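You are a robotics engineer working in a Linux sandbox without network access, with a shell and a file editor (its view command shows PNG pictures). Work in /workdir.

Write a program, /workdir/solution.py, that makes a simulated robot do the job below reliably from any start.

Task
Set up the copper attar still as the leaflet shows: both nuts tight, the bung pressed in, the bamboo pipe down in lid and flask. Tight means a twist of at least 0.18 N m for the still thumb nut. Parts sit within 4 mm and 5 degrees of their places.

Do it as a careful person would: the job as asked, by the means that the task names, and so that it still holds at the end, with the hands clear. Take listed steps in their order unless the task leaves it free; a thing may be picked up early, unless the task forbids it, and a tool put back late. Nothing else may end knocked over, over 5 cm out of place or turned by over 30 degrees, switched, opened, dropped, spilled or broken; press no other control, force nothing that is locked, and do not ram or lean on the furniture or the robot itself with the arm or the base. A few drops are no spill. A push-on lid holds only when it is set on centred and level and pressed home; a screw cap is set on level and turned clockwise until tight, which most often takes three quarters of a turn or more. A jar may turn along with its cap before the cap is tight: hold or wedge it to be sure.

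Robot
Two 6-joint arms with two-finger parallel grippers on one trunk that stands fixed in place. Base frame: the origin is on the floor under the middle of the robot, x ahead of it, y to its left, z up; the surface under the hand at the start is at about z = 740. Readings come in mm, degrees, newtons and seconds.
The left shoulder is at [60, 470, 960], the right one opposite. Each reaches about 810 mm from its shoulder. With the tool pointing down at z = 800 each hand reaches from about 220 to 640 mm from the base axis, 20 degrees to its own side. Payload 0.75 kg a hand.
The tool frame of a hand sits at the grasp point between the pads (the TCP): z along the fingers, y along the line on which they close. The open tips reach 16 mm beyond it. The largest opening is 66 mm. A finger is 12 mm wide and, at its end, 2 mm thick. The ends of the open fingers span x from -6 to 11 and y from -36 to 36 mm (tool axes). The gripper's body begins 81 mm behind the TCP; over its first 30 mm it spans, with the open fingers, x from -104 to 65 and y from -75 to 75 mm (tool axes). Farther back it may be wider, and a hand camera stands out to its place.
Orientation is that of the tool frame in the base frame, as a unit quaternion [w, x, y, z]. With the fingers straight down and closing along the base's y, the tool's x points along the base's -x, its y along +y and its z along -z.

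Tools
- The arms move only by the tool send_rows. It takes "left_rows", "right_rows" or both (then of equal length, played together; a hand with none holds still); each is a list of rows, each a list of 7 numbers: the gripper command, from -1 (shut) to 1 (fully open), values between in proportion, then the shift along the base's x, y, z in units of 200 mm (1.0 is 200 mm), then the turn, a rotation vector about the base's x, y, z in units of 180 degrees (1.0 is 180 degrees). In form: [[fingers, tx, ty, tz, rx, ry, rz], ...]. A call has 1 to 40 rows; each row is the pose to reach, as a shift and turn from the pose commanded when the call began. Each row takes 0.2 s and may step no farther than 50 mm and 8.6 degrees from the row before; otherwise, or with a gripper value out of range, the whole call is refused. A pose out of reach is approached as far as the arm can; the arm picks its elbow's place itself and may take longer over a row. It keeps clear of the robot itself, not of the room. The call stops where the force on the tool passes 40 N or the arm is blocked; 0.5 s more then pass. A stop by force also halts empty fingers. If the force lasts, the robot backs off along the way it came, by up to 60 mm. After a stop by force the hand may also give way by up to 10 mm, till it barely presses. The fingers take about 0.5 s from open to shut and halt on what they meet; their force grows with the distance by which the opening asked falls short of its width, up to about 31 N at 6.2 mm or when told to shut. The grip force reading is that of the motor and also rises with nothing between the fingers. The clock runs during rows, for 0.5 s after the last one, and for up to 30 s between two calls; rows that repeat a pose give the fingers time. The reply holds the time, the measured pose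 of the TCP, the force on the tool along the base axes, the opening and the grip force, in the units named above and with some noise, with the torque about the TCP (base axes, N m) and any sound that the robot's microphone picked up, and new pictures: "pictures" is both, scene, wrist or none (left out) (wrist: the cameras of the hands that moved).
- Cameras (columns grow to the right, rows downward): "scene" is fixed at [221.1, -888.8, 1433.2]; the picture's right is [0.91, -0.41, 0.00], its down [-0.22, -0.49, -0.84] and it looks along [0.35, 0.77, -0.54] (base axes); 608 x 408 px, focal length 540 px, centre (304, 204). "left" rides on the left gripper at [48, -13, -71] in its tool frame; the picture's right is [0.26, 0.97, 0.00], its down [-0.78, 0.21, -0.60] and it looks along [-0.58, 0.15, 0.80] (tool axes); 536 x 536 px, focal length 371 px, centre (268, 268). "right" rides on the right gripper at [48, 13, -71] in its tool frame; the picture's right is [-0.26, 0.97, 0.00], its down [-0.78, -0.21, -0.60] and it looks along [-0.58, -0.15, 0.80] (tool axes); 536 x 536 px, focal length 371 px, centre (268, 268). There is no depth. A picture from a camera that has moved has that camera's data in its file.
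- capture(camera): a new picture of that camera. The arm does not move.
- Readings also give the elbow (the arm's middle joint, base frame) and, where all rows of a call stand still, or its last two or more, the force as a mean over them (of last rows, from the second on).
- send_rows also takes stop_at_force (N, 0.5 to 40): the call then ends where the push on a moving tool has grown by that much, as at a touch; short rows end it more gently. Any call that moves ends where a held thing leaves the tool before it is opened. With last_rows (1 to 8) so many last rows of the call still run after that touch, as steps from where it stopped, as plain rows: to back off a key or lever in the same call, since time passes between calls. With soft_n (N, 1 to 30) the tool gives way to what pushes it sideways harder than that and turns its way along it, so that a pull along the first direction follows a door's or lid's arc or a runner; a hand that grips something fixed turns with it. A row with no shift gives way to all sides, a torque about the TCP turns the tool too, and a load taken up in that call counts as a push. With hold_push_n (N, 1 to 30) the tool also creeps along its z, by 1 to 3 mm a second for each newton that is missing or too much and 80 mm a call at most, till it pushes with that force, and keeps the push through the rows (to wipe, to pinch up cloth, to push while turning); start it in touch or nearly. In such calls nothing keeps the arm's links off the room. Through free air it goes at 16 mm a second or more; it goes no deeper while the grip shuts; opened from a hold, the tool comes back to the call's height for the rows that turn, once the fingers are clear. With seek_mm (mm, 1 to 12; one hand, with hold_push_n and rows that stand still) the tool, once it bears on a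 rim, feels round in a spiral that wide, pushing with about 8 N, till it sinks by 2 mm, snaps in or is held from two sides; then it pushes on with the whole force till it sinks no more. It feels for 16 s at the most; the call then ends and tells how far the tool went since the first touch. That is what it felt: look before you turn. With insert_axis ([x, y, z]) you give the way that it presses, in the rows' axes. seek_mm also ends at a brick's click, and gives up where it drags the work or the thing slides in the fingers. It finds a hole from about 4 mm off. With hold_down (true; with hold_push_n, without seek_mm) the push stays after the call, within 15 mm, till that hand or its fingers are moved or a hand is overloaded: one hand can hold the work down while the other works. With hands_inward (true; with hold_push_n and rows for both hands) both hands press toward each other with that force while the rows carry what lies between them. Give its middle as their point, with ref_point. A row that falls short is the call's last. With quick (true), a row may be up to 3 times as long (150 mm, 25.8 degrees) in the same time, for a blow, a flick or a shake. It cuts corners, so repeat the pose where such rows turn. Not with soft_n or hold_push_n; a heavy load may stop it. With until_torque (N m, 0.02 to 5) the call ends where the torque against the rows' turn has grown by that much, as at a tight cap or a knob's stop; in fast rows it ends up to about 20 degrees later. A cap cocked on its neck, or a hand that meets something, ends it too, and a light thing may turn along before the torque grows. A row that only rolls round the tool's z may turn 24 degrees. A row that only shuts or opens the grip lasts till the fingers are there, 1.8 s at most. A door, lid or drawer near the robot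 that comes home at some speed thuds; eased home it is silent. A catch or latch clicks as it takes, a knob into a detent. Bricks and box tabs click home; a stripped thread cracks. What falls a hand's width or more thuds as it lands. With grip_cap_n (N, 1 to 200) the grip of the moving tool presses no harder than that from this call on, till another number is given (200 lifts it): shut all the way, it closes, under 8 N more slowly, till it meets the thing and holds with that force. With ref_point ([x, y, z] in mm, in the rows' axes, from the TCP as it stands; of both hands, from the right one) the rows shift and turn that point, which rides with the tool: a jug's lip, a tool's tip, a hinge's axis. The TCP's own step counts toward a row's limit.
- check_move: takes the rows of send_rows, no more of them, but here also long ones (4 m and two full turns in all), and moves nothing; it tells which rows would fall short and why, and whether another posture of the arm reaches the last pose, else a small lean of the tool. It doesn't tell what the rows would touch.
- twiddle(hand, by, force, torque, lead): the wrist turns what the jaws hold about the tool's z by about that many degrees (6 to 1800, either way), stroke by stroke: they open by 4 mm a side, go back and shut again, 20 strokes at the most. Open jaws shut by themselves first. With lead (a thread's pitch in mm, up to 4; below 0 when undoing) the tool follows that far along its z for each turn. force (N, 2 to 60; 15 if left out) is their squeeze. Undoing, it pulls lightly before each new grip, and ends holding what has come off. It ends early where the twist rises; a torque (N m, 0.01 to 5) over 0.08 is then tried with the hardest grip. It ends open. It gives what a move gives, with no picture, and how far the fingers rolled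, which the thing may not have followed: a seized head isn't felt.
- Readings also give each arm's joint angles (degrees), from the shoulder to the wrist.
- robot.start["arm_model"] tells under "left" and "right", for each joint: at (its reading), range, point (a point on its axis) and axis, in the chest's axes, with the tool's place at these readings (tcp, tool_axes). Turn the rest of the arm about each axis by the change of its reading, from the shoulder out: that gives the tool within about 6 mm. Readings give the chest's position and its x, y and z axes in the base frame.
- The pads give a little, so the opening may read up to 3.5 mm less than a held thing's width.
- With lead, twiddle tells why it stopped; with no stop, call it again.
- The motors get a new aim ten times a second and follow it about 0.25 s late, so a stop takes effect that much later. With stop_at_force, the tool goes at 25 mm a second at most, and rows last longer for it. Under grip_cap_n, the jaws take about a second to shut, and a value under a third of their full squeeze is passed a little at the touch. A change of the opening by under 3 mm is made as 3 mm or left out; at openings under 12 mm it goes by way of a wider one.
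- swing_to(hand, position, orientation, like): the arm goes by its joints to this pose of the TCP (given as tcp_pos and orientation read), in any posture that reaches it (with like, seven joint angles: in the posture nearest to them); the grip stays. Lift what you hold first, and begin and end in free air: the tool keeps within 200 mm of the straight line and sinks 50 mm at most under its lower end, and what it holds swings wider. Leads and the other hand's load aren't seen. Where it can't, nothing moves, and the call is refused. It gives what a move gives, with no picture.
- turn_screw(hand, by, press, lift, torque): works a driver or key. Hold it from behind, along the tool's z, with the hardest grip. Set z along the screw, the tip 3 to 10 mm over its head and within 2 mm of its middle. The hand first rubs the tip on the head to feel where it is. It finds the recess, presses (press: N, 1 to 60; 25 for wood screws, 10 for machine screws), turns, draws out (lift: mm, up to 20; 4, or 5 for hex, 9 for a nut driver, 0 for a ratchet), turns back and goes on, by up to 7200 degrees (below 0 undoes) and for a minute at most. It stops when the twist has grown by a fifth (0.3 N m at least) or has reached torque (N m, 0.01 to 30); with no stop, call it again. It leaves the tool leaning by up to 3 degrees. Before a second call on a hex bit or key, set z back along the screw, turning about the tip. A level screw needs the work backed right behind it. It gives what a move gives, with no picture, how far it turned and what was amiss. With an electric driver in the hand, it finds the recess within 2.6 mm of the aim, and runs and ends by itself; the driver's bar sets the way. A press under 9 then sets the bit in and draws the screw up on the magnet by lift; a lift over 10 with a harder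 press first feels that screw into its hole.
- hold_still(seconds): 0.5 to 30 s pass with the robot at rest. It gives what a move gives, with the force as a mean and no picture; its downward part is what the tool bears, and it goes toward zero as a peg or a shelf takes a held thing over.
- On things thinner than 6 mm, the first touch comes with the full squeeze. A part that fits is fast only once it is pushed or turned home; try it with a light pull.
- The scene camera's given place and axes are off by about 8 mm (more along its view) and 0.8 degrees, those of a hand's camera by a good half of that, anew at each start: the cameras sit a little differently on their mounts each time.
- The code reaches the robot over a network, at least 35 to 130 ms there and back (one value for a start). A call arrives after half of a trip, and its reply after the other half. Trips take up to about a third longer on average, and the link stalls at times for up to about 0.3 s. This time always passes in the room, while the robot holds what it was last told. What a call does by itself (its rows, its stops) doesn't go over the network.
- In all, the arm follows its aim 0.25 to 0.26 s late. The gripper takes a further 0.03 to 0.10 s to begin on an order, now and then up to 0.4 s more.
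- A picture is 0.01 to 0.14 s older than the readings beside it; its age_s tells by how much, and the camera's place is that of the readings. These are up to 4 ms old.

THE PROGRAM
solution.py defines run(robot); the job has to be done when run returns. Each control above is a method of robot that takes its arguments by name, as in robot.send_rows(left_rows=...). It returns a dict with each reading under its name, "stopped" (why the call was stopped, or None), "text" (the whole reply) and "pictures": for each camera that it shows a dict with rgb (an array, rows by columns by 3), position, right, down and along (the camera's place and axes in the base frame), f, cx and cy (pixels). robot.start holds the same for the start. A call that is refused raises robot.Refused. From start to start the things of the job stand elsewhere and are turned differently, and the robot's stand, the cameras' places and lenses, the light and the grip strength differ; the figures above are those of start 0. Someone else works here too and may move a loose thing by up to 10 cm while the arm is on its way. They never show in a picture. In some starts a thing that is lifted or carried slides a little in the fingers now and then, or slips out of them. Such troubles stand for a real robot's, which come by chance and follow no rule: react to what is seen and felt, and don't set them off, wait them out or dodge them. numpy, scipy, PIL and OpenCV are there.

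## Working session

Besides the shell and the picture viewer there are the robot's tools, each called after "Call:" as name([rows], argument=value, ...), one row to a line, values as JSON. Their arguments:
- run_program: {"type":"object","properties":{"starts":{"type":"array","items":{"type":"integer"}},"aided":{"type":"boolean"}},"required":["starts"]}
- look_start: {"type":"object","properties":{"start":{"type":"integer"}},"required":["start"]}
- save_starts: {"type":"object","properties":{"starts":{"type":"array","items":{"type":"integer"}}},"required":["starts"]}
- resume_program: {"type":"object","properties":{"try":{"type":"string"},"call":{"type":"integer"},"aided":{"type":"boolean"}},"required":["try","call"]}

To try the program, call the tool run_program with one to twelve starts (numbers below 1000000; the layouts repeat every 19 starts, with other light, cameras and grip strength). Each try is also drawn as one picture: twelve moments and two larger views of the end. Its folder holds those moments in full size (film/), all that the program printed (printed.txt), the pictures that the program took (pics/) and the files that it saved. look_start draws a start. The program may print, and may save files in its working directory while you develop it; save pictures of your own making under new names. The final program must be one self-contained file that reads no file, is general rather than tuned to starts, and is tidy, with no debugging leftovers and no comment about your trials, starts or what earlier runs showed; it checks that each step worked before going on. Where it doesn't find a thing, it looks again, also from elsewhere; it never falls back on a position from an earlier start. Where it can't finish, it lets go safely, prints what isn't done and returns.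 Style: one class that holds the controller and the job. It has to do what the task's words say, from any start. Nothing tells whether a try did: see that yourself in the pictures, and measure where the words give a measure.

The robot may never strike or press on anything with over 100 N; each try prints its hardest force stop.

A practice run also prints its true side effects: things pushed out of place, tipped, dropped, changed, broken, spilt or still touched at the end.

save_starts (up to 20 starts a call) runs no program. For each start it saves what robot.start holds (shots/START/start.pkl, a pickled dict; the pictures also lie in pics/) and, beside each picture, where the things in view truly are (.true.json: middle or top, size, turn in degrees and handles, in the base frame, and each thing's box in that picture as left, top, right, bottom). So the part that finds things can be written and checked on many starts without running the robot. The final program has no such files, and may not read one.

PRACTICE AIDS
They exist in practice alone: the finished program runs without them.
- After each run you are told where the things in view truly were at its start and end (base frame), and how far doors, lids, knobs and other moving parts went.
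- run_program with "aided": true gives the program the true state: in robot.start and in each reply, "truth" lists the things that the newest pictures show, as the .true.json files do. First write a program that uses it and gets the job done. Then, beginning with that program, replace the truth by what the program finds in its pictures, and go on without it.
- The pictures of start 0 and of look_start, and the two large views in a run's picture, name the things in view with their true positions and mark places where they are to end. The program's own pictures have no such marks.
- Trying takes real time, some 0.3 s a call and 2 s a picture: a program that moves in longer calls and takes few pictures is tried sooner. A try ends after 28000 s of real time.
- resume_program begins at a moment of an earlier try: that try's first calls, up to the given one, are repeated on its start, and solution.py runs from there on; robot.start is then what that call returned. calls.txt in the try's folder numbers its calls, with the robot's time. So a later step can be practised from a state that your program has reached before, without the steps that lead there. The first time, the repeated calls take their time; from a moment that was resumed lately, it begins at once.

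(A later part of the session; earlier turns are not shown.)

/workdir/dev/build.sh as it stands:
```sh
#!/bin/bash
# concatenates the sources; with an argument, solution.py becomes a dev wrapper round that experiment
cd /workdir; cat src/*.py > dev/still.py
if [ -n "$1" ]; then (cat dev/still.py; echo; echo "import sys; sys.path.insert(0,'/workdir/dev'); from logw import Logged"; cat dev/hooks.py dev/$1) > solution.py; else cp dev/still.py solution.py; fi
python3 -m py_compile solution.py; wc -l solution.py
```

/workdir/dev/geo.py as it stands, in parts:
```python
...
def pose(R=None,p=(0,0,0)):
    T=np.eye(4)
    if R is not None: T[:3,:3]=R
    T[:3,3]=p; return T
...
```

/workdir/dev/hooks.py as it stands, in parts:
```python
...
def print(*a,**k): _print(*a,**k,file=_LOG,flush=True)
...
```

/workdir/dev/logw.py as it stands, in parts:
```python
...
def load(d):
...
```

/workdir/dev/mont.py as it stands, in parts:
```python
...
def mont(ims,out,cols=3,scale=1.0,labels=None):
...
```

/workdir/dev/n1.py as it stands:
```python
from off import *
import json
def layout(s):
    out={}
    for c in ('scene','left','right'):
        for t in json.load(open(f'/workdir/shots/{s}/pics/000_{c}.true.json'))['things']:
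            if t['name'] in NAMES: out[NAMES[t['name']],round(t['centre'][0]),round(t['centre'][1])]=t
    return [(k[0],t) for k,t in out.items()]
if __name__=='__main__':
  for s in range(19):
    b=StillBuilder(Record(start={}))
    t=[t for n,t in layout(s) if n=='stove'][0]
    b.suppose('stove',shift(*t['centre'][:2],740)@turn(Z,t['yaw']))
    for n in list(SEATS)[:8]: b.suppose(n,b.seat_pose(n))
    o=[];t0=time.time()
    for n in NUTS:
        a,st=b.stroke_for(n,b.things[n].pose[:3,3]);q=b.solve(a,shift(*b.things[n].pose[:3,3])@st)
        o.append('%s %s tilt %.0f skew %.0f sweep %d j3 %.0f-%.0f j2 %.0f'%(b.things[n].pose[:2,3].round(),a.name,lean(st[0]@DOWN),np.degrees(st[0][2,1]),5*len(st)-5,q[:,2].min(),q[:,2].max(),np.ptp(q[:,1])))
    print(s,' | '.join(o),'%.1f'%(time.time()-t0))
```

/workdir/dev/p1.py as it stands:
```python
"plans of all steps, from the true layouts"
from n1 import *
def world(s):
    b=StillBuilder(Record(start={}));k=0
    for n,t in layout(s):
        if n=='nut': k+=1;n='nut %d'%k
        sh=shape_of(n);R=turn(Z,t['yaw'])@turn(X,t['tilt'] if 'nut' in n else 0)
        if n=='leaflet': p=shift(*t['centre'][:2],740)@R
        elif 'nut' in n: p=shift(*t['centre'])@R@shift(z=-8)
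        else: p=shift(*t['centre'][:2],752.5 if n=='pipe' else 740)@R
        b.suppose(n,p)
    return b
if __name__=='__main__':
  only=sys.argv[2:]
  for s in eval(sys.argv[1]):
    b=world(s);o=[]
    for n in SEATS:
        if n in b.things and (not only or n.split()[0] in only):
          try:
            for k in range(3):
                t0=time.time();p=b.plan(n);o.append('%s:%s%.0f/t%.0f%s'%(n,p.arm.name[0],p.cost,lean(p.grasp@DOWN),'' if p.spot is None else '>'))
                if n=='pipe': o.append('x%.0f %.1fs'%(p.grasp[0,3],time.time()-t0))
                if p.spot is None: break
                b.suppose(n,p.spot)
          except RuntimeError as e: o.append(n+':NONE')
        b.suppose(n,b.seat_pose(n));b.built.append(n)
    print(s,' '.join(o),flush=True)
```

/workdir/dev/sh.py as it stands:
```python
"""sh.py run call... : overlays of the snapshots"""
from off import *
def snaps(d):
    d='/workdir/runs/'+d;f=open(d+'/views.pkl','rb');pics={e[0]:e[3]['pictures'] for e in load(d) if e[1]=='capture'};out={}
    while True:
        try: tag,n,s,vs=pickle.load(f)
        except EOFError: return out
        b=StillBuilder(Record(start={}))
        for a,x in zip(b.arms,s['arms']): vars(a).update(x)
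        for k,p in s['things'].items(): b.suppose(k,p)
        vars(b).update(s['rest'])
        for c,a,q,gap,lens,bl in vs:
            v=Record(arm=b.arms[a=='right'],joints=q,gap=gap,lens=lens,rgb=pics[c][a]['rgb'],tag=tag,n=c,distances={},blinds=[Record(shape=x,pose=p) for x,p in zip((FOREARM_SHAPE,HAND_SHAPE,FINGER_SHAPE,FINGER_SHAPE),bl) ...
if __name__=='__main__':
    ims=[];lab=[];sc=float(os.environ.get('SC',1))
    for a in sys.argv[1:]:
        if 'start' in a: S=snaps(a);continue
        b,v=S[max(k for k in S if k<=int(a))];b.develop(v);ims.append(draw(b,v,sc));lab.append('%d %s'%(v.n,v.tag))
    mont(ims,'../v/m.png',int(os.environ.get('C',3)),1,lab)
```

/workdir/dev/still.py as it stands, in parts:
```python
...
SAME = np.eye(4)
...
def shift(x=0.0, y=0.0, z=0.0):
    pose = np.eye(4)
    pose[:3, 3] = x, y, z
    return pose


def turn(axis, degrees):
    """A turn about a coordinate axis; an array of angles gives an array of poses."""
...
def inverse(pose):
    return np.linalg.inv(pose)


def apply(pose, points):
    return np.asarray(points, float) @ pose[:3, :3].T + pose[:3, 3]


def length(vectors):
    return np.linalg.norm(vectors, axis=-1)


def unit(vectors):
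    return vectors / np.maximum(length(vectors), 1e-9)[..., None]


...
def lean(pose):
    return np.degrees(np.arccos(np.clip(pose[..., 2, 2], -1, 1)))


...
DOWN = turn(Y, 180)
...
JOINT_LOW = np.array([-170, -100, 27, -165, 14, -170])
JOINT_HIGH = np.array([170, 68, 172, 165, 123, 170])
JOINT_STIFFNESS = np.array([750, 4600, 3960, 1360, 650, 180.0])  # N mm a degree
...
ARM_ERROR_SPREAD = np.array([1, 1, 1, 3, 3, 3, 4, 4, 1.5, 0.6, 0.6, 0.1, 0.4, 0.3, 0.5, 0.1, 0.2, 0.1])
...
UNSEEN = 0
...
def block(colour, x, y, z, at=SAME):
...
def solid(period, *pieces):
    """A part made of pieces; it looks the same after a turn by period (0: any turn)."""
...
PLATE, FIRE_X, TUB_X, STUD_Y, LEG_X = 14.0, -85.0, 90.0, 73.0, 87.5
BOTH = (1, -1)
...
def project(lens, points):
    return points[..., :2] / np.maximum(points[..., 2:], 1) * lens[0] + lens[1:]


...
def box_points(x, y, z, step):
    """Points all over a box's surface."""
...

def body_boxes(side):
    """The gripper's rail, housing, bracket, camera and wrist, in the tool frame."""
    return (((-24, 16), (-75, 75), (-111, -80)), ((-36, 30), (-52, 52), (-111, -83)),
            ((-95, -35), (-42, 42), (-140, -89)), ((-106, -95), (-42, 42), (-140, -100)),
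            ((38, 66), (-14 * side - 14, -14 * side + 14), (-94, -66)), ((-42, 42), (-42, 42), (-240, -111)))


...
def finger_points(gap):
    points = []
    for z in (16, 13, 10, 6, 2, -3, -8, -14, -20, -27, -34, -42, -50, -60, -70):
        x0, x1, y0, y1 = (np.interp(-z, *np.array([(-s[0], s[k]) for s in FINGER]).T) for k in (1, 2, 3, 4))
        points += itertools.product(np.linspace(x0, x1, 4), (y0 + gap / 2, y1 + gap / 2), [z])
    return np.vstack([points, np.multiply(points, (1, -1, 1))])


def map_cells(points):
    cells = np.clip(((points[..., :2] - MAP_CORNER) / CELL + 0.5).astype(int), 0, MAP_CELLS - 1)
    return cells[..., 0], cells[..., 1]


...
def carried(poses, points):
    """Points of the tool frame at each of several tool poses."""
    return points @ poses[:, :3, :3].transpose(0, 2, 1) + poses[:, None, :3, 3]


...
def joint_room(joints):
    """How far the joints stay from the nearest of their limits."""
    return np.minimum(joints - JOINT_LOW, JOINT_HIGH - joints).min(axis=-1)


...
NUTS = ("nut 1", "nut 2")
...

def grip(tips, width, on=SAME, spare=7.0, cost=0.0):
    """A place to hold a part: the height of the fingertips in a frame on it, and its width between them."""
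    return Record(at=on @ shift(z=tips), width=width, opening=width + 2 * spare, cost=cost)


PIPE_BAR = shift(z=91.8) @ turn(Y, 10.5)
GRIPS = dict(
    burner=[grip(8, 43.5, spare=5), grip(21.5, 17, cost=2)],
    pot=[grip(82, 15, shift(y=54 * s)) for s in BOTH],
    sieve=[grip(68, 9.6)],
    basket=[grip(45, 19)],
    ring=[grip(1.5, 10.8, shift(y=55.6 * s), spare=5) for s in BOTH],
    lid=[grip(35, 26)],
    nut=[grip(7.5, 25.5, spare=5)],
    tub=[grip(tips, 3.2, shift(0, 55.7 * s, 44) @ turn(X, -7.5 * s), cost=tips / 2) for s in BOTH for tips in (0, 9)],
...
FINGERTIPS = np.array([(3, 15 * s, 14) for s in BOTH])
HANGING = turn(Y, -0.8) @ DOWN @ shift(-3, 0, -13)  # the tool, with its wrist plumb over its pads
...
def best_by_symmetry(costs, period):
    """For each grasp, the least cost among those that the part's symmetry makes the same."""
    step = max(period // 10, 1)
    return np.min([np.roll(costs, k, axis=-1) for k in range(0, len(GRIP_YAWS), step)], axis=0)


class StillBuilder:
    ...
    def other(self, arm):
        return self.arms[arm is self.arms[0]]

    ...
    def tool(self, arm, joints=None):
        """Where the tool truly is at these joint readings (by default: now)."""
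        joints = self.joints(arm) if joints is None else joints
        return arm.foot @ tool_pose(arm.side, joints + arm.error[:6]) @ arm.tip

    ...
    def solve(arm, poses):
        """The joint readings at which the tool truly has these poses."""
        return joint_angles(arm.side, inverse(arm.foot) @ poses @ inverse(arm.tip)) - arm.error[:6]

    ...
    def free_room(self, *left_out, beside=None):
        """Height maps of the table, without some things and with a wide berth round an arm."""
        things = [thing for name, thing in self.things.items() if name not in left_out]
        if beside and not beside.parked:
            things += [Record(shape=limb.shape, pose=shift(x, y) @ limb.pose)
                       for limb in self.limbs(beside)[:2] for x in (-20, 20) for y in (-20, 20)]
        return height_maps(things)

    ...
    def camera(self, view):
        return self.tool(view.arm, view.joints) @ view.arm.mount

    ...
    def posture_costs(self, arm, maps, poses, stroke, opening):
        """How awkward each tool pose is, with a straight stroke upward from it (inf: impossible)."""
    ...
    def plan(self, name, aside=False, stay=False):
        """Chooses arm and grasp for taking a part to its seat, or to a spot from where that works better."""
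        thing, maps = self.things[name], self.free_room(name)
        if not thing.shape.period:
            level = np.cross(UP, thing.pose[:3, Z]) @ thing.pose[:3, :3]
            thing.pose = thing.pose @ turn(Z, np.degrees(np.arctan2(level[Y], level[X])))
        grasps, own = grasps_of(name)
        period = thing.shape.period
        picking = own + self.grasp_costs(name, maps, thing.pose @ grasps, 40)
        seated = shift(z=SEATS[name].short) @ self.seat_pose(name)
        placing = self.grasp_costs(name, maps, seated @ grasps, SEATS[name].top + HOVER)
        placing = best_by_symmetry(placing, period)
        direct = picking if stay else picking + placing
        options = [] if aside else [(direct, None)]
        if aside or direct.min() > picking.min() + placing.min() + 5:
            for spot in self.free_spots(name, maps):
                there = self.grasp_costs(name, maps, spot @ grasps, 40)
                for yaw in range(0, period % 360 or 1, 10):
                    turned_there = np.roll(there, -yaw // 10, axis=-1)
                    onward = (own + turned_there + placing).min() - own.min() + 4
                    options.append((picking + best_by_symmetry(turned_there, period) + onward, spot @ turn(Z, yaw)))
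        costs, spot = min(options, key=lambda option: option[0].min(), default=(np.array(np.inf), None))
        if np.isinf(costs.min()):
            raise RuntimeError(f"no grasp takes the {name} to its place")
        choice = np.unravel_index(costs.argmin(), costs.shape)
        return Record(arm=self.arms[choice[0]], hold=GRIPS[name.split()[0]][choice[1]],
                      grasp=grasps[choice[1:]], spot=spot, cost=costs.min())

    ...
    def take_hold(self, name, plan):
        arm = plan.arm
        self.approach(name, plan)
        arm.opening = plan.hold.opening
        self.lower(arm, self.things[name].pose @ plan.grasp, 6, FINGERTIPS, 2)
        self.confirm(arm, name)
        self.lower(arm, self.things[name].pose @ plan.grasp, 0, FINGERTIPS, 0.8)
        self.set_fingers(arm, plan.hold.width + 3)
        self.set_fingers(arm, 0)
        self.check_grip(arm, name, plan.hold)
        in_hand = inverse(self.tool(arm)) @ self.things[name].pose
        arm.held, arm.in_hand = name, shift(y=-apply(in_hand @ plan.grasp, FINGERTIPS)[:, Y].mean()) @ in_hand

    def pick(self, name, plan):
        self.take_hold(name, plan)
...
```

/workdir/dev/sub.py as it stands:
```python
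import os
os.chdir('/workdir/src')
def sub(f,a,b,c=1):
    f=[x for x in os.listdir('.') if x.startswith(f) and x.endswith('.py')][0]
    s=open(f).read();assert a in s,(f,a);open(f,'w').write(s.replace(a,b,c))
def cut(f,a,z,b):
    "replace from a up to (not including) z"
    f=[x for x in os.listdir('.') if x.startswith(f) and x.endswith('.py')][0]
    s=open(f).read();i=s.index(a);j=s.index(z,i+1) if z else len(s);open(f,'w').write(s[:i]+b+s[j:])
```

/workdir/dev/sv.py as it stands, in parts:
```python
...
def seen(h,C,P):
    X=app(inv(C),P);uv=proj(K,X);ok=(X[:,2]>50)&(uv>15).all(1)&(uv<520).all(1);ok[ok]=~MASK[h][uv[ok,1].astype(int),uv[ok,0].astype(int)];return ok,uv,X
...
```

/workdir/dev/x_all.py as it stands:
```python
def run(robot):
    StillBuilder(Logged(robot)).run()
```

View /workdir/v/m.png

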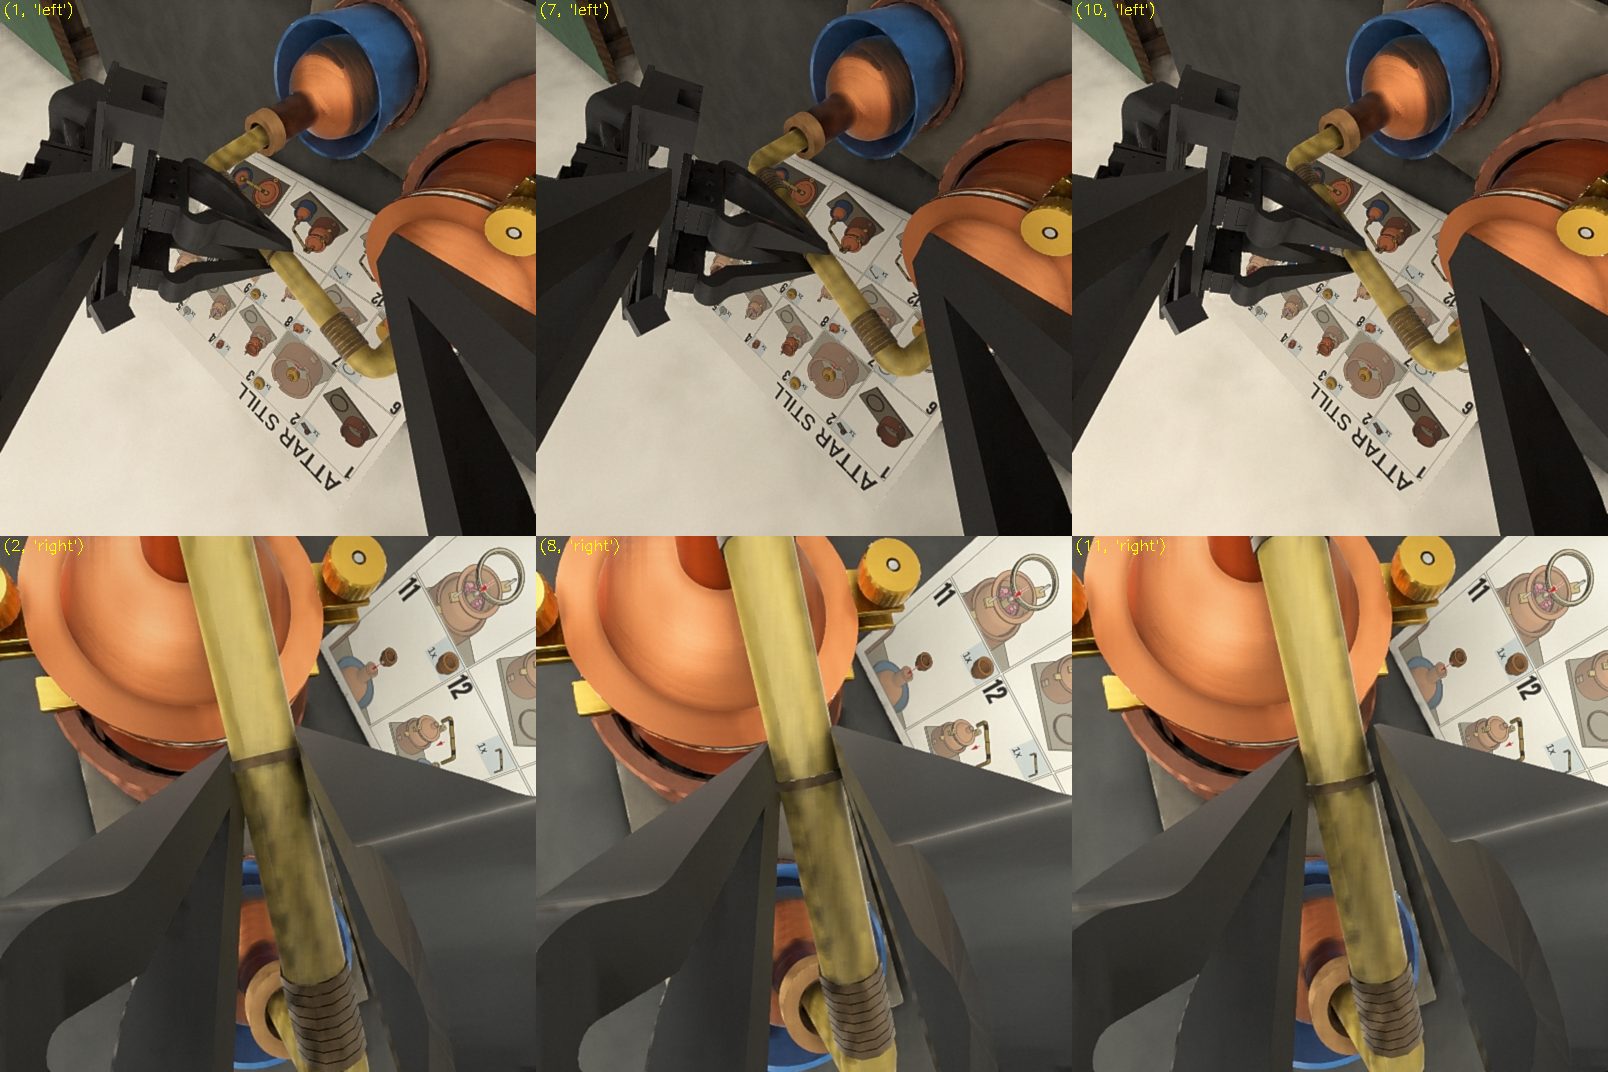

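```bash
cd /workdir/dev; python3 - <<'E'
from p1 import *
ims=[]
for s in (13,8):
    b=world(s)
    h=b.free_room()[0]
    im=cv2.applyColorMap(np.uint8(np.clip((h-740)*1.2,0,255)),cv2.COLORMAP_JET)
    for n in NUTS:
        c=map_cells(b.things[n].pose[:3,3]);cv2.circle(im,(int(c[1]),int(c[0])),9,(255,255,255),1)
    ims.append(im[50:520,150:750][::-1,::-1].copy())
    n='nut 1';maps=b.free_room(n);res=[]
    for arm in b.arms:
      for skew in range(-40,41,5):
        for tilt in range(-60,61,5):
            g=turn(Z,np.arange(0,360,5))@shift(z=11.5)@turn(X,skew)@turn(Y,-tilt)@HANGING
            c=b.posture_costs(arm,maps,shift(*b.things[n].pose[:3,3])@g,40,35.5)
            if np.isfinite(c.min()): res.append((round(c.min(),1),arm.name,skew,tilt,5*int(c.argmin())))
    for sk in (0,5,10,15,20,25,30,40): print(s,sk,[tuple(map(str,r)) for r in sorted(r for r in res if abs(r[2])==sk)[:2]])
mont(ims,'../v/m.png',2,1,['13','8'])
E
```

```text
13 0 []
13 5 []
13 10 []
13 15 []
13 20 []
13 25 []
13 30 []
13 40 []
8 0 [('8.6', 'right', '0', '40', '40'), ('9.0', 'right', '0', '-40', '225')]
8 5 [('8.5', 'right', '5', '40', '35'), ('8.6', 'right', '5', '-40', '225')]
8 10 [('7.5', 'right', '10', '40', '30'), ('9.7', 'right', '10', '35', '30')]
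8 15 [('8.3', 'right', '15', '40', '20'), ('8.7', 'right', '15', '35', '25')]
8 20 []
8 25 []
8 30 []
8 40 []
```

View /workdir/v/m.png

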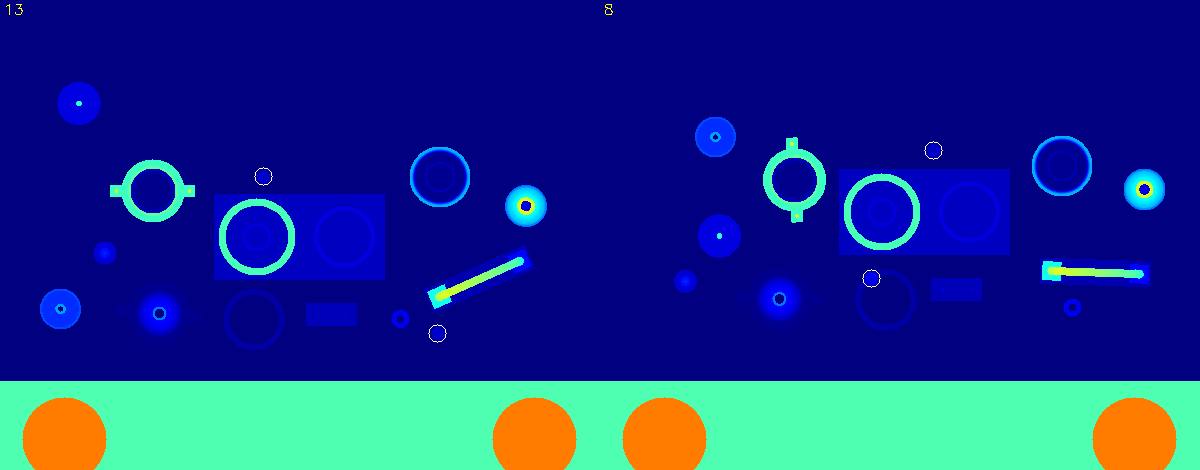

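```bash
cd /workdir/dev; python3 - <<'E'
from p1 import *
b=world(13);n='nut 1'
print([(n,t['centre'],t['yaw']) for n,t in layout(13)])
for out in ((),('pot',)):
    maps=b.free_room(n,*out);res=[]
    for arm in b.arms:
      for skew in range(-30,31,5):
        for tilt in range(-60,61,3):
            g=turn(Z,np.arange(0,360,4))@shift(z=12.5)@turn(X,skew)@turn(Y,-tilt)@HANGING
            P=shift(*b.things[n].pose[:3,3])@g
            J=b.solve(arm,P);ok=joint_room(J)>0
            if not ok.any(): continue
            P=P[ok];J=J[ok]
            c=carried(P,arm.body);bc=(c[...,2]-maps[1][map_cells(c)]).min(axis=1)
            c=carried(P,finger_points(34));fc=(c[...,2]-maps[1][map_cells(c)]).min(axis=1)
            m=np.minimum(bc,fc*3);k=m.argmax()
            res.append((round(m[k],1),arm.name,skew,tilt,4*int(np.flatnonzero(ok)[k]),round(bc[k],1),round(fc[k],1),np.round(J[k])))
    for sk in (0,5,10,15,20): print(out,sk,[tuple(map(str,r)) for r in sorted((r for r in res if abs(r[2])==sk),key=lambda r:-r[0])[:2]])
E
```

```text
[('stove', [465.0, 0.0, 787.0], -90.0), ('burner', [433.0, 389.0, 757.0], 47.0), ('pot', [557.0, 293.0, 800.0], 180.0), ('sieve', [732.0, 441.0, 785.0], 18.0), ('basket', [321.0, 478.0, 770.0], -24.0), ('ring', [300.0, 91.0, 744.0], -95.0), ('lid', [312.0, 280.0, 766.0], -6.0), ('tub', [585.0, -281.0, 772.0], -103.0), ('flask', [527.0, -453.0, 802.0], -57.0), ('pipe', [381.0, -360.0, 811.0], -66.0), ('nut', [585.0, 72.0, 748.0], -3.0), ('nut', [272.0, -277.0, 748.0], 5.0), ('bung', [301.0, -202.0, 752.0], -21.0), ('holder', [310.0, -65.0, 750.0], -90.0), ('rack', [381.0, -360.0, 782.0], -66.0)]
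() 0 [('-66.4', 'left', '0', '21', '348', '-3.4', '-22.1', '[-40.  67.  37.  12.  57. -33.]'), ('-73.9', 'left', '0', '24', '352', '-6.7', '-24.6', '[-41.  65.  42.  17.  53. -41.]')]
() 5 [('-25.8', 'left', '-5', '18', '352', '-19.2', '-8.6', '[-39.  68.  35.   6.  59. -34.]'), ('-55.0', 'left', '-5', '21', '356', '-19.9', '-18.3', '[-40.  65.  41.  11.  54. -42.]')]
() 10 [('-17.0', 'left', '-10', '15', '0', '-17.0', '5.0', '[-38.  68.  35.   2.  59. -40.]'), ('-22.2', 'left', '-10', '18', '352', '-20.0', '-7.4', '[-37.  64.  42.   1.  53. -31.]')]
() 15 [('-7.6', 'left', '15', '-12', '180', '-7.6', '-0.8', '[-36.  67.  37.  -6.  59. 145.]'), ('-15.6', 'left', '-15', '12', '0', '-15.6', '3.7', '[-36.  67.  37.  -5.  58. -35.]')]
() 20 [('-6.4', 'left', '20', '-6', '188', '-6.4', '2.8', '[-34.  68.  35. -13.  60. 142.]'), ('-9.8', 'left', '20', '-9', '184', '-9.8', '2.5', '[-34.  66.  40. -12.  56. 146.]')]
('pot',) 0 [('-66.4', 'left', '0', '21', '348', '-3.4', '-22.1', '[-40.  67.  37.  12.  57. -33.]'), ('-73.9', 'left', '0', '24', '352', '-6.7', '-24.6', '[-41.  65.  42.  17.  53. -41.]')]
('pot',) 5 [('-25.8', 'left', '-5', '18', '352', '-19.2', '-8.6', '[-39.  68.  35.   6.  59. -34.]'), ('-55.0', 'left', '-5', '21', '356', '-19.9', '-18.3', '[-40.  65.  41.  11.  54. -42.]')]
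('pot',) 10 [('-17.0', 'left', '-10', '15', '0', '-17.0', '5.0', '[-38.  68.  35.   2.  59. -40.]'), ('-22.2', 'left', '-10', '18', '352', '-20.0', '-7.4', '[-37.  64.  42.   1.  53. -31.]')]
('pot',) 15 [('-7.6', 'left', '15', '-12', '180', '-7.6', '-0.8', '[-36.  67.  37.  -6.  59. 145.]'), ('-15.6', 'left', '-15', '12', '0', '-15.6', '3.7', '[-36.  67.  37.  -5.  58. -35.]')]
('pot',) 20 [('-6.4', 'left', '20', '-6', '188', '-6.4', '2.8', '[-34.  68.  35. -13.  60. 142.]'), ('-9.8', 'left', '20', '-9', '184', '-9.8', '2.5', '[-34.  66.  40. -12.  56. 146.]')]
```

Call:
look_start(start=13)

```text
time_s: 0.0
left_tcp_pos: [363.1, 206.1, 1027.9]
left_orientation: [-0.009, 0.002, 1.0, 0.006]
left_wrist_force: [0.1, 0.3, 0.2]
left_torque: [0.0, 0.02, 0.0]
left_finger_gap: 66.1
left_finger_force: 0.1
left_joint angles: [41.0, 9.2, 0.0, 84.5, 0.1, 87.6, 40.7]
left_elbow: [140.0, 400.0, 1246.9]
right_tcp_pos: [341.8, -84.9, 1017.3]
right_orientation: [-0.006, -0.004, 1.0, -0.009]
right_wrist_force: [-0.2, -0.5, 0.2]
right_torque: [0.01, -0.02, -0.04]
right_finger_gap: 66.1
right_finger_force: 0.0
right_joint angles: [53.8, 25.3, 0.0, 62.6, 0.0, 93.4, 53.3]
right_elbow: [166.9, -322.9, 1206.0]
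chest position: [0.1, -0.1, 960.0]
chest axes: [[1.0, 0.0, 0.0], [0.0, 1.0, 0.0], [0.0, 0.0, 1.0]]
pictures: runs/044_start13/pics/000_scene.png, runs/044_start13/pics/000_right.png, runs/044_start13/pics/000_left.png
```

View /workdir/runs/044_start13/pics/000_scene.png

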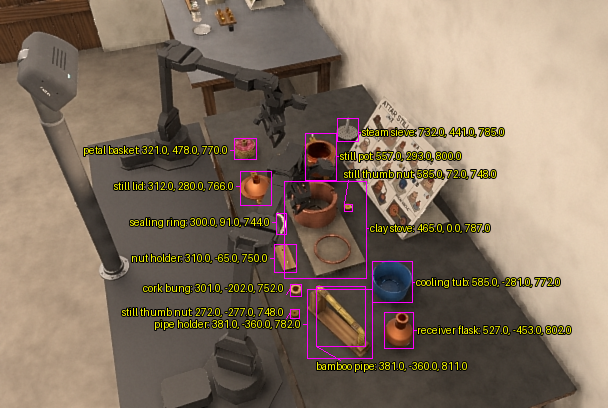

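```bash
cd /workdir; python3 -c "
import pickle
s=pickle.load(open('shots/13/start.pkl','rb'))
for j in s['arm_model']['left']['joints'] if 'joints' in s['arm_model']['left'] else s['arm_model']['left']: print(j)
"; ls shots; for d in shots/*; do python3 - $d <<'E'
import json,sys,glob
s=set()
for f in glob.glob(sys.argv[1]+'/pics/*.true.json'):
    for t in json.load(open(f))['things']:
        if 'thumb' in t['name'] or 'stove' in t['name']: s.add((t['name'][-3:],*t['centre']))
if int(sys.argv[1][6:])%19 in (13,0): print(sys.argv[1],sorted(s))
E
done
```

```text
at
range
point
axis
slides
tcp
tool_axes
0
1
10
11
12
13
14
15
16
17
18
2
3
4
5
6
7
8
9
shots/0 [('nut', 366.0, -94.0, 748.0), ('nut', 387.0, -152.0, 748.0), ('ove', 548.0, 5.0, 787.0)]
shots/13 [('nut', 272.0, -277.0, 748.0), ('nut', 585.0, 72.0, 748.0), ('ove', 465.0, 0.0, 787.0)]
```

```bash
cd /workdir/dev; python3 - <<'E'
from p1 import *
import pickle
s=pickle.load(open('../shots/13/start.pkl','rb'));print(s['arm_model']['left']['range'])
b=world(13);n='nut 1'
c0=apply(b.things['stove'].pose,[FIRE_X,0,95])
def dist(c):
    r=length(c[...,:2]-c0[:2]);dr=np.maximum(r-76,63.8-r);dz=c[...,2]-c0[2]
    return np.where((dr>0)&(dz>0),np.hypot(dr,dz),np.maximum(dr,dz))
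B=np.vstack([box_points(*box, 4) for box in body_boxes(1)]);B=B[B[:,2]>-115]
for hi,lo in ((68,27),(70.5,22)):
  JOINT_HIGH[1]=hi;JOINT_LOW[2]=lo
  for z,off in ((12.3,0),(15,0),(15,4)):
    res=[];arm=b.arms[0]
    for skew in range(-20,21,5):
        for tilt in range(-30,31,2):
            g=turn(Z,np.arange(0,360,4))@shift(off*np.sign(tilt),0,z)@turn(X,skew)@turn(Y,-tilt)@HANGING
            P=shift(*b.things[n].pose[:3,3])@g
            J=b.solve(arm,P);ok=joint_room(J)>0
            if not ok.any(): continue
            P=P[ok];J=J[ok]
            D=dist(carried(P,B));bc=D.min(axis=1)
            fc=dist(carried(P,finger_points(34))).min(axis=1)
            m=np.minimum(bc,fc);k=m.argmax()
            res.append((round(m[k],1),skew,tilt,4*int(np.flatnonzero(ok)[k]),round(bc[k],1),round(fc[k],1),np.round(J[k]),np.round(B[D[k].argmin()])))
    for sk in (0,10,20): print(hi,z,off,sk,[tuple(map(str,r)) for r in sorted((r for r in res if abs(r[1])==sk),key=lambda r:-r[0])[:1]])
E
```

```text
[[-175.0, 175.0], [-104.0, 70.0], [0.0, 0.0], [2.0, 178.0], [-175.0, 175.0], [-105.0, 126.0], [-175.0, 175.0]]
68 12.3 0 0 [('-4.7', '0', '20', '336', '-2.5', '-4.7', '[-39.  66.  39.   6.  55. -17.]', '[ 30.   2. -83.]')]
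68 12.3 0 10 [('-2.3', '-10', '16', '352', '-2.3', '1.8', '[-37.  66.  37.  -0.  57. -30.]', '[ 38.   0. -66.]')]
68 12.3 0 20 [('-4.1', '-20', '16', '356', '-4.1', '1.5', '[-35.  61.  50. -11.  45. -27.]', '[ 30.   2. -83.]')]
68 15 0 0 [('-3.2', '0', '20', '348', '0.2', '-3.2', '[-40.  68.  34.  11.  60. -32.]', '[ 30. -52. -83.]')]
68 15 0 10 [('-1.9', '-10', '18', '348', '-1.9', '-1.6', '[-37.  64.  42.  -1.  53. -26.]', '[ 38.   0. -66.]')]
68 15 0 20 [('-2.9', '-20', '16', '356', '-2.9', '1.5', '[-35.  61.  50. -11.  45. -27.]', '[ 38.   0. -66.]')]
68 15 4 0 [('-2.0', '0', '22', '348', '-2.0', '-1.7', '[-40.  67.  37.  13.  57. -33.]', '[ 30. -52. -83.]')]
68 15 4 10 [('-3.4', '-10', '20', '352', '-3.4', '0.8', '[-37.  63.  44.   3.  50. -33.]', '[ 30.  13. -83.]')]
68 15 4 20 [('-3.1', '20', '-6', '192', '-3.1', '9.1', '[-34.  68.  35. -11.  60. 137.]', '[-46. -42. -89.]')]
70.5 12.3 0 0 [('-2.5', '0', '20', '352', '-2.5', '-0.9', '[-41.  69.  32.  13.  62. -37.]', '[ 30. -40. -83.]')]
70.5 12.3 0 10 [('-2.3', '-10', '16', '352', '-2.3', '1.8', '[-37.  66.  37.  -0.  57. -30.]', '[ 38.   0. -66.]')]
70.5 12.3 0 20 [('-1.3', '-20', '-30', '60', '1.4', '-1.3', '[-28.  70.  36. -35.  61. -69.]', '[ 30.  52. -83.]')]
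70.5 15 0 0 [('-0.9', '0', '20', '352', '-0.8', '-0.9', '[-41.  69.  32.  13.  62. -37.]', '[ 38. -28. -66.]')]
70.5 15 0 10 [('-1.9', '-10', '18', '348', '-1.9', '-1.6', '[-37.  64.  42.  -1.  53. -26.]', '[ 38.   0. -66.]')]
70.5 15 0 20 [('-1.3', '-20', '-30', '60', '1.4', '-1.3', '[-28.  70.  36. -35.  61. -69.]', '[ 30.  52. -83.]')]
70.5 15 4 0 [('-1.4', '0', '20', '348', '-1.4', '0.7', '[-40.  70.  31.  11.  62. -32.]', '[ 38. -28. -66.]')]
70.5 15 4 10 [('-3.4', '-10', '20', '352', '-3.4', '0.8', '[-37.  63.  44.   3.  50. -33.]', '[ 30.  13. -83.]')]
70.5 15 4 20 [('-2.5', '20', '-4', '196', '-2.5', '8.3', '[-34.  69.  33. -12.  62. 134.]', '[-36. -33. -83.]')]
```

```bash
cd /workdir/dev; cat > q1.py <<'E'
from p1 import *
b=world(13);n='nut 1'
c0=apply(b.things['stove'].pose,[FIRE_X,0,95])
def dist(c):
    r=length(c[...,:2]-c0[:2]);dr=np.maximum(r-76,63.8-r);dz=c[...,2]-c0[2]
    return np.where((dr>0)&(dz>0),np.hypot(dr,dz),np.maximum(dr,dz))
B=np.vstack([box_points(*box, 4) for box in body_boxes(1)]);B=B[B[:,2]>-115]
for z,off in ((12.3,16),(12.3,-16),(14.3,16),(14.3,-16)):
    res=[];arm=b.arms[0]
    for skew in range(-10,11,5):
        for tilt in range(-30,31,2):
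            g=turn(Z,np.arange(0,360,4))@shift(0,off,z)@turn(X,skew)@turn(Y,-tilt)@HANGING
            P=shift(*b.things[n].pose[:3,3])@g
            J=b.solve(arm,P);ok=joint_room(J)>0
            if not ok.any(): continue
            P=P[ok];J=J[ok]
            D=dist(carried(P,B));bc=D.min(axis=1)
            fc=dist(carried(P,finger_points(66))).min(axis=1);f2=dist(carried(P,finger_points(25))).min(axis=1)
            m=np.minimum(np.minimum(bc,fc),f2+2);k=m.argmax()
            res.append((round(m[k],1),skew,tilt,4*int(np.flatnonzero(ok)[k]),round(bc[k],1),round(fc[k],1),round(f2[k],1),np.round(J[k]),np.round(B[D[k].argmin()])))
    for sk in (0,5,10): print(z,off,sk,[tuple(map(str,r)) for r in sorted((r for r in res if abs(r[1])==sk),key=lambda r:-r[0])[:1]])
E
python3 q1.py
```

```text
12.3 16 0 [('-1.3', '0', '18', '352', '-1.3', '1.5', '-1.0', '[-39.  68.  34.  11.  62. -35.]', '[ 38.   0. -66.]')]
12.3 16 5 [('-2.3', '-5', '18', '356', '-2.3', '2.0', '-1.1', '[-38.  65.  41.   8.  56. -38.]', '[ 30.  17. -83.]')]
12.3 16 10 [('-2.2', '-10', '16', '0', '-2.2', '4.3', '0.9', '[-37.  63.  44.   3.  53. -39.]', '[ 30.  13. -83.]')]
12.3 -16 0 [('-4.3', '0', '-18', '172', '-4.3', '-3.0', '-5.7', '[-39.  68.  34.  10.  63. 146.]', '[-61. -42. -89.]')]
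12.3 -16 5 [('-3.5', '5', '-16', '180', '-3.5', '2.2', '-3.2', '[-38.  67.  36.   6.  62. 139.]', '[-36. -33. -83.]')]
12.3 -16 10 [('-2.4', '10', '-12', '184', '-2.4', '6.3', '1.0', '[-36.  66.  37.  -0.  62. 139.]', '[-36. -29. -83.]')]
14.3 16 0 [('-0.5', '0', '20', '0', '-0.5', '4.6', '-2.4', '[-40.  67.  36.  15.  62. -46.]', '[ 30. -44. -83.]')]
14.3 16 5 [('-0.6', '-5', '18', '356', '-0.6', '2.0', '-1.1', '[-38.  64.  41.   8.  56. -38.]', '[ 30.  21. -83.]')]
14.3 16 10 [('-1.5', '-10', '16', '0', '-1.5', '4.3', '0.9', '[-37.  63.  44.   3.  54. -39.]', '[ 38.   0. -66.]')]
14.3 -16 0 [('-2.9', '0', '-20', '176', '-2.9', '-2.6', '-4.5', '[-40.  66.  38.  13.  61. 140.]', '[-36. -37. -83.]')]
14.3 -16 5 [('-1.8', '5', '-16', '180', '-1.8', '2.2', '-3.2', '[-38.  67.  36.   6.  62. 139.]', '[-36. -37. -83.]')]
14.3 -16 10 [('-1.1', '10', '-12', '184', '-1.1', '6.4', '1.0', '[-36.  66.  37.  -0.  62. 139.]', '[-36. -33. -83.]')]
```

```bash
cd /workdir/dev; python3 - <<'E'
from sub import *
sub('a_','JOINT_HIGH = np.array([170, 68,','JOINT_HIGH = np.array([170, 69,')
cut('e_','def grip(','PIPE_BAR','''def grip(tips, width, on=SAME, spare=7.0, cost=0.0, rake=0.0):
    """A place to hold a part: the height of the fingertips in a frame on it, and its width between them.

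    With rake, the hand stays that far to one side, and the farther finger draws the part in.
    """
    return Record(at=on @ shift(0, rake, tips), width=width, opening=width + 2 * (spare + abs(rake)), cost=cost, rake=rake)


''')
sub('e_','nut=[grip(7.5, 25.5, spare=5)],','nut=[grip(7.5, 25.5, spare=5), *(grip(11, 25.5, spare=4, cost=12, rake=16 * s) for s in BOTH)],')
sub('h_','''        in_hand = inverse(self.tool(arm)) @ self.things[name].pose
        arm.held, arm.in_hand = name, shift(y=-apply(in_hand @ plan.grasp, FINGERTIPS)[:, Y].mean()) @ in_hand
''','''        in_hand = inverse(self.tool(arm)) @ self.things[name].pose
        centring = plan.hold.rake - apply(in_hand @ plan.grasp, FINGERTIPS)[:, Y].mean()
        arm.held, arm.in_hand = name, shift(y=centring) @ in_hand
''')
sub('h_','''        placing = best_by_symmetry(placing, period)
''','''        placing = best_by_symmetry(placing, period)
        placing[:, [hold.rake != 0 for hold in GRIPS[name.split()[0]]]] = np.inf
''')
E
cd ..; dev/build.sh x_all.py; cd dev; python3 - <<'E'
from p1 import *
r=np.random.default_rng(0)
for s in (13,)*8+(8,8,9):
    b=world(s);n='nut 2' if s==9 else 'nut 1'
    for a in b.arms: a.error[:6]=r.normal(size=6)*ARM_ERROR_SPREAD[:6]
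    b.things[n].pose=shift(*r.normal(size=2))@b.things[n].pose@turn(Z,r.uniform(0,360))@turn(X,0.01)
    try:
        t=time.time();p=b.plan(n,aside=True);print(s,p.arm.name,round(p.cost,1),p.hold.rake,round(lean(p.grasp@DOWN)),p.spot[:2,3],np.round(b.solve(p.arm,b.things[n].pose@p.grasp)),round(time.time()-t,1))
    except RuntimeError as e: print(e,b.arms[0].error[:3])
E
```

```text
1952 solution.py
no grasp takes the nut 1 to its place [ 0.12573022 -0.13210486  0.64042265]
no grasp takes the nut 1 to its place [-0.73226735 -0.54425898 -0.31630016]
no grasp takes the nut 1 to its place [-1.00961818 -0.20917557 -0.15922501]
no grasp takes the nut 1 to its place [-0.31392281  1.45802068  1.96025832]
no grasp takes the nut 1 to its place [-0.43643525 -1.16980191  1.73936788]
no grasp takes the nut 1 to its place [ 0.57374277  1.82201136 -1.32043097]
13 left 71.2 -16 21 [510. 448.] [-40.  68.  31.   5.  62. -25.] 8.1
no grasp takes the nut 1 to its place [-1.07436486  0.87304215 -1.28039394]
8 right 26.8 0.0 41 [262. 136.] [ 33.  64.  52.  19.  29. -24.] 9.5
8 right 24.4 0.0 41 [262. 136.] [ 30.  64.  49.  25.  29. -39.] 8.5
9 right 15.8 0.0 24 [238. -80.] [  37.   64.   47.   -5.   50. -161.] 8.6
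```

```bash
cd /workdir/dev; python3 - <<'E'
from sub import *
cut('d_','def body_boxes','FOREARM_SHAPE','''def body_blocks(side):
    """The gripper's rail, housing, bracket, wrist and camera, in the tool frame."""
    boxes = (((-24, 16), (-75, 75), (-111, -80)), ((-36, 30), (-52, 52), (-111, -83)),
             ((-95, -35), (-42, 42), (-140, -89)), ((-106, -95), (-42, 42), (-140, -100)),
             ((-42, 42), (-42, 42), (-240, -111)))
    lens = turn(Z, -15 * side) @ shift(49.7, 0, -71) @ turn(Y, -37)
    return [*(block(UNSEEN, *box) for box in boxes), block(UNSEEN, (-12, 12), (-13, 13), (-20, 0), lens)]


def body_points(side):
    return np.vstack([apply(piece.at, box_points(*piece.bounds, 12)) for piece in body_blocks(side)])


HAND_SHAPE = solid(360, *body_blocks(0))
''')
E
cd ..; dev/build.sh x_all.py; cd dev; python3 - <<'E'
from sh import *
ims=[];lab=[];C=[]
for d in ('040_start0','018_start0','033_start0','034_start0','035_start0'):
    S=snaps(d)
    for c,(b,v) in S.items():
        if not v.tag.startswith('hold'): continue
        o=b.other(v.arm);T=inverse(b.camera(v))@v.blinds[1].pose
        l=apply(T,[[40,0,-80]]);px=project(v.lens,l)[0]
        if l[0,2]>0 and (px>40).all() and (px<490).all() and v.arm.window[int(px[1]),int(px[0])]:
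            e=unit(inverse(T)[:3,3]-(40,0,-80));C.append((-abs(e[1]),d,c,v,T,o.side,px,v.tag))
C.sort(key=lambda x:x[0]);seen=set()
for _,d,c,v,T,side,px,tag in C:
    if (d,tag) in seen: continue
    seen.add((d,tag))
    im=cv2.resize(np.uint8(255*(v.rgb[...,::-1]/255.)**0.5),None,fx=3,fy=3,interpolation=cv2.INTER_CUBIC)
    for p in project(v.lens,apply(T,solid(360,*body_blocks(side)).points[::2])): cv2.circle(im,(int(3*p[0]+1),int(3*p[1]+1)),1,(0,255,0),-1)
    x,y=np.clip(px*3,270,1608-270).astype(int);ims.append(im[y-270:y+270,x-270:x+270].copy());lab.append('%s %d %.2f'%(d,c,_))
mont(ims[:6],'../v/m.png',3,1,lab[:6])
E
```

```text
1954 solution.py
```

View /workdir/v/m.png

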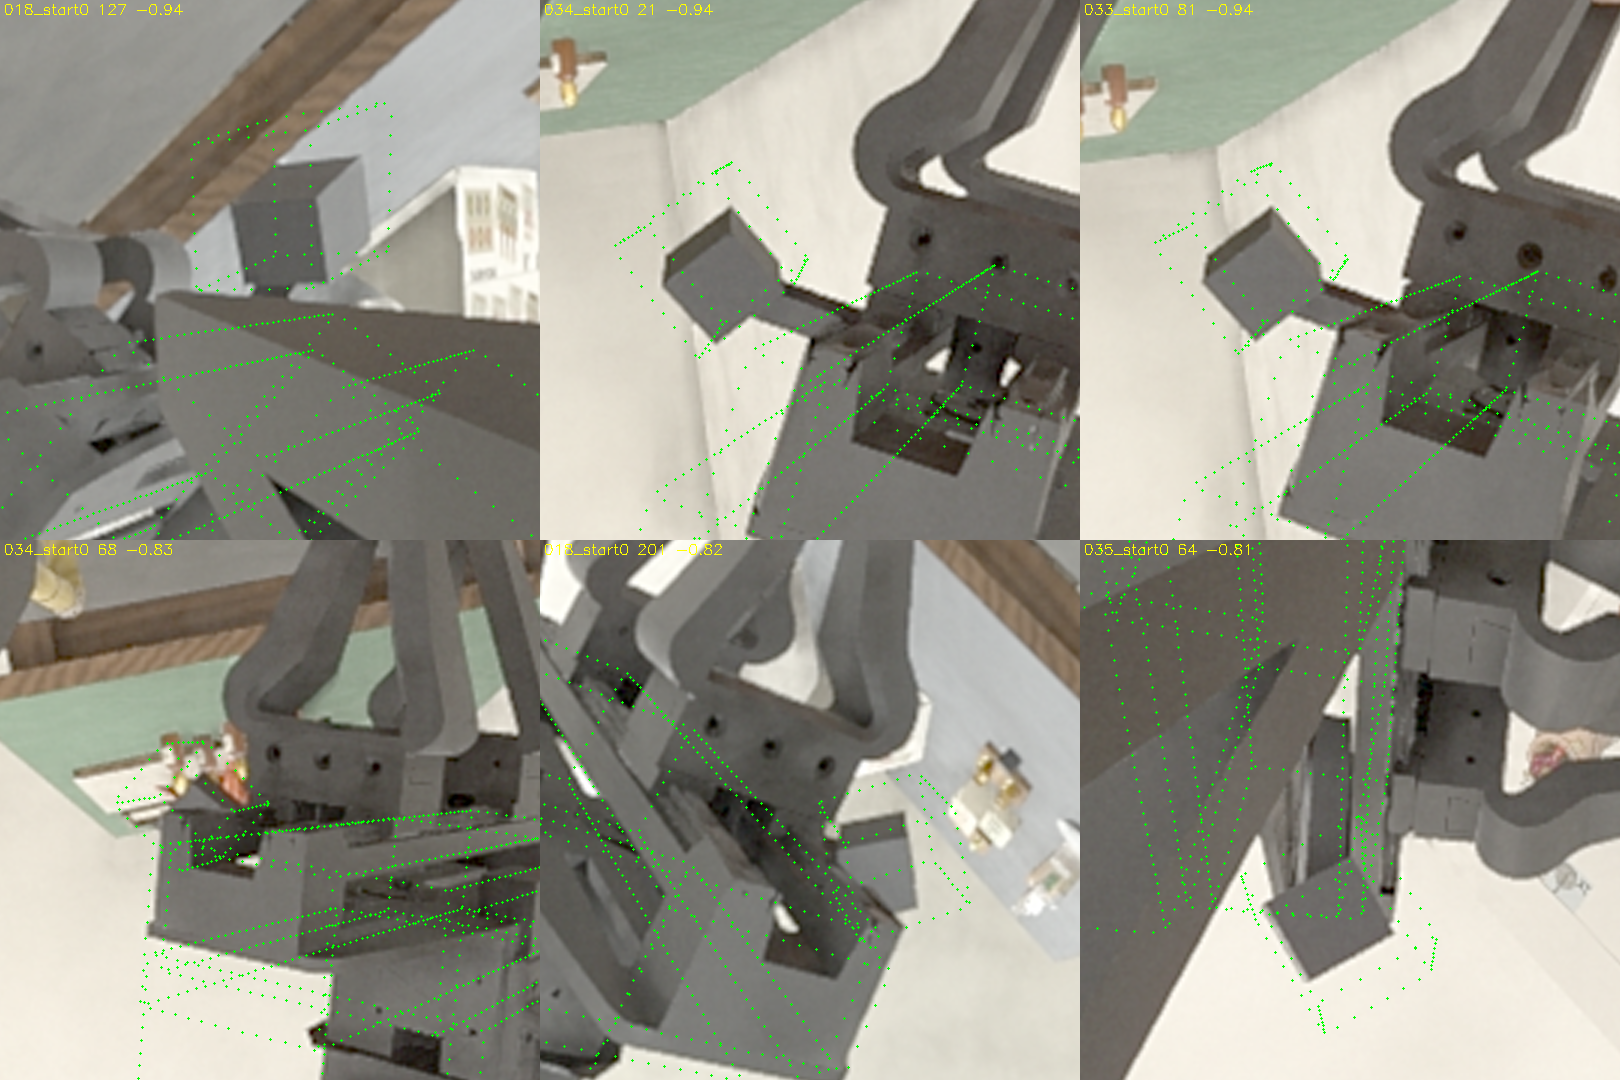

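```bash
cd /workdir/dev; python3 - <<'E'
from sub import *
sub('d_','(-12, 12), (-13, 13), (-20, 0), lens','(-8, 8), (-8, 8), (-20, -3), lens')
sub('d_','HAND_SHAPE = solid(360, *body_blocks(0))','HAND_SHAPE = solid(360, *body_blocks(1), body_blocks(-1)[-1])')
E
cd ..; dev/build.sh x_all.py; cd dev; sed -i 's/^B=.*/B=np.vstack([apply(p.at, box_points(*p.bounds, 4)) for p in body_blocks(1)]);B=B[B[:,2]>-115]/; s/^for z,off in .*/for z,off in ((12.3,0),(15.7,0),(15.7,16),(16.7,16)):/' q1.py; python3 q1.py; cat > q2.py <<'E'
from p1 import *
r=np.random.default_rng(0)
for s in (13,)*8:
    b=world(s);n='nut 2' if s==9 else 'nut 1'
    for a in b.arms: a.error[:6]=r.normal(size=6)*ARM_ERROR_SPREAD[:6]
    b.things[n].pose=shift(*r.normal(size=2))@b.things[n].pose@turn(Z,r.uniform(0,360))@turn(X,0.01)
    try:
        t=time.time();p=b.plan(n,aside=True);print(s,p.arm.name,round(p.cost,1),p.hold.rake,round(lean(p.grasp@DOWN)),p.spot[:2,3],np.round(b.solve(p.arm,b.things[n].pose@p.grasp)),round(time.time()-t,1))
    except RuntimeError as e: print(e,b.arms[0].error[:3])
E
python3 q2.py
```

```text
1954 solution.py
12.3 0 0 [('-2.5', '0', '20', '348', '-2.5', '0.9', '-3.8', '[-40.  68.  34.  11.  60. -32.]', '[ 30. -52. -83.]')]
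12.3 0 5 [('-1.7', '-5', '18', '344', '-1.7', '-1.7', '-2.3', '[-38.  67.  37.   3.  57. -24.]', '[ 30.  10. -83.]')]
12.3 0 10 [('-0.2', '-10', '16', '344', '-0.2', '-0.0', '0.5', '[-36.  67.  36.  -4.  58. -20.]', '[ 30.   2. -83.]')]
15.7 0 0 [('-1.8', '0', '20', '348', '0.9', '0.9', '-3.8', '[-40.  68.  34.  11.  60. -32.]', '[ 30. -52. -83.]')]
15.7 0 5 [('0.4', '-5', '18', '348', '0.7', '1.3', '-1.6', '[-38.  67.  36.   5.  58. -29.]', '[ 30.  21. -83.]')]
15.7 0 10 [('3.1', '-10', '14', '352', '3.1', '7.2', '4.1', '[-37.  69.  32.  -2.  62. -29.]', '[ 30.  13. -83.]')]
15.7 16 0 [('1.3', '0', '18', '356', '2.9', '4.0', '-0.7', '[-39.  68.  33.  12.  64. -39.]', '[ 30. -52. -83.]')]
15.7 16 5 [('3.7', '-5', '14', '356', '3.7', '6.9', '4.1', '[-37.  69.  31.   4.  65. -35.]', '[ 42. -19. -78.]')]
15.7 16 10 [('3.7', '-10', '12', '4', '3.7', '11.0', '5.6', '[-36.  66.  37.   1.  61. -42.]', '[ 30.  21. -83.]')]
16.7 16 0 [('1.3', '0', '18', '356', '3.9', '4.0', '-0.7', '[-39.  68.  33.  12.  64. -39.]', '[ 30. -52. -83.]')]
16.7 16 5 [('4.0', '-5', '14', '356', '4.0', '6.9', '4.1', '[-37.  69.  31.   4.  65. -35.]', '[ 42. -19. -78.]')]
16.7 16 10 [('4.1', '-10', '12', '4', '4.1', '11.3', '5.6', '[-36.  66.  37.   1.  61. -42.]', '[ 44. -20. -76.]')]
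13 left 68.0 16 21 [238. 184.] [-40.  66.  37.  15.  63. -47.] 8.4
13 left 66.0 16 21 [238. 184.] [-40.  68.  36.  14.  59. -47.] 8.0
13 left 64.0 16 21 [238. 184.] [-39.  67.  37.  13.  60. -44.] 8.5
13 left 66.8 16 21 [510. 448.] [-39.  65.  35.   8.  56. -42.] 8.8
13 left 66.9 16 21 [238. 184.] [-39.  68.  35.  16.  60. -41.] 8.3
13 left 59.6 16 21 [238. 184.] [-41.  65.  37.  17.  59. -45.] 9.2
13 left 62.4 16 21 [238. 184.] [-40.  66.  35.  11.  65. -46.] 9.2
13 left 62.1 16 21 [238. 184.] [-39.  66.  38.  18.  60. -40.] 8.7
```

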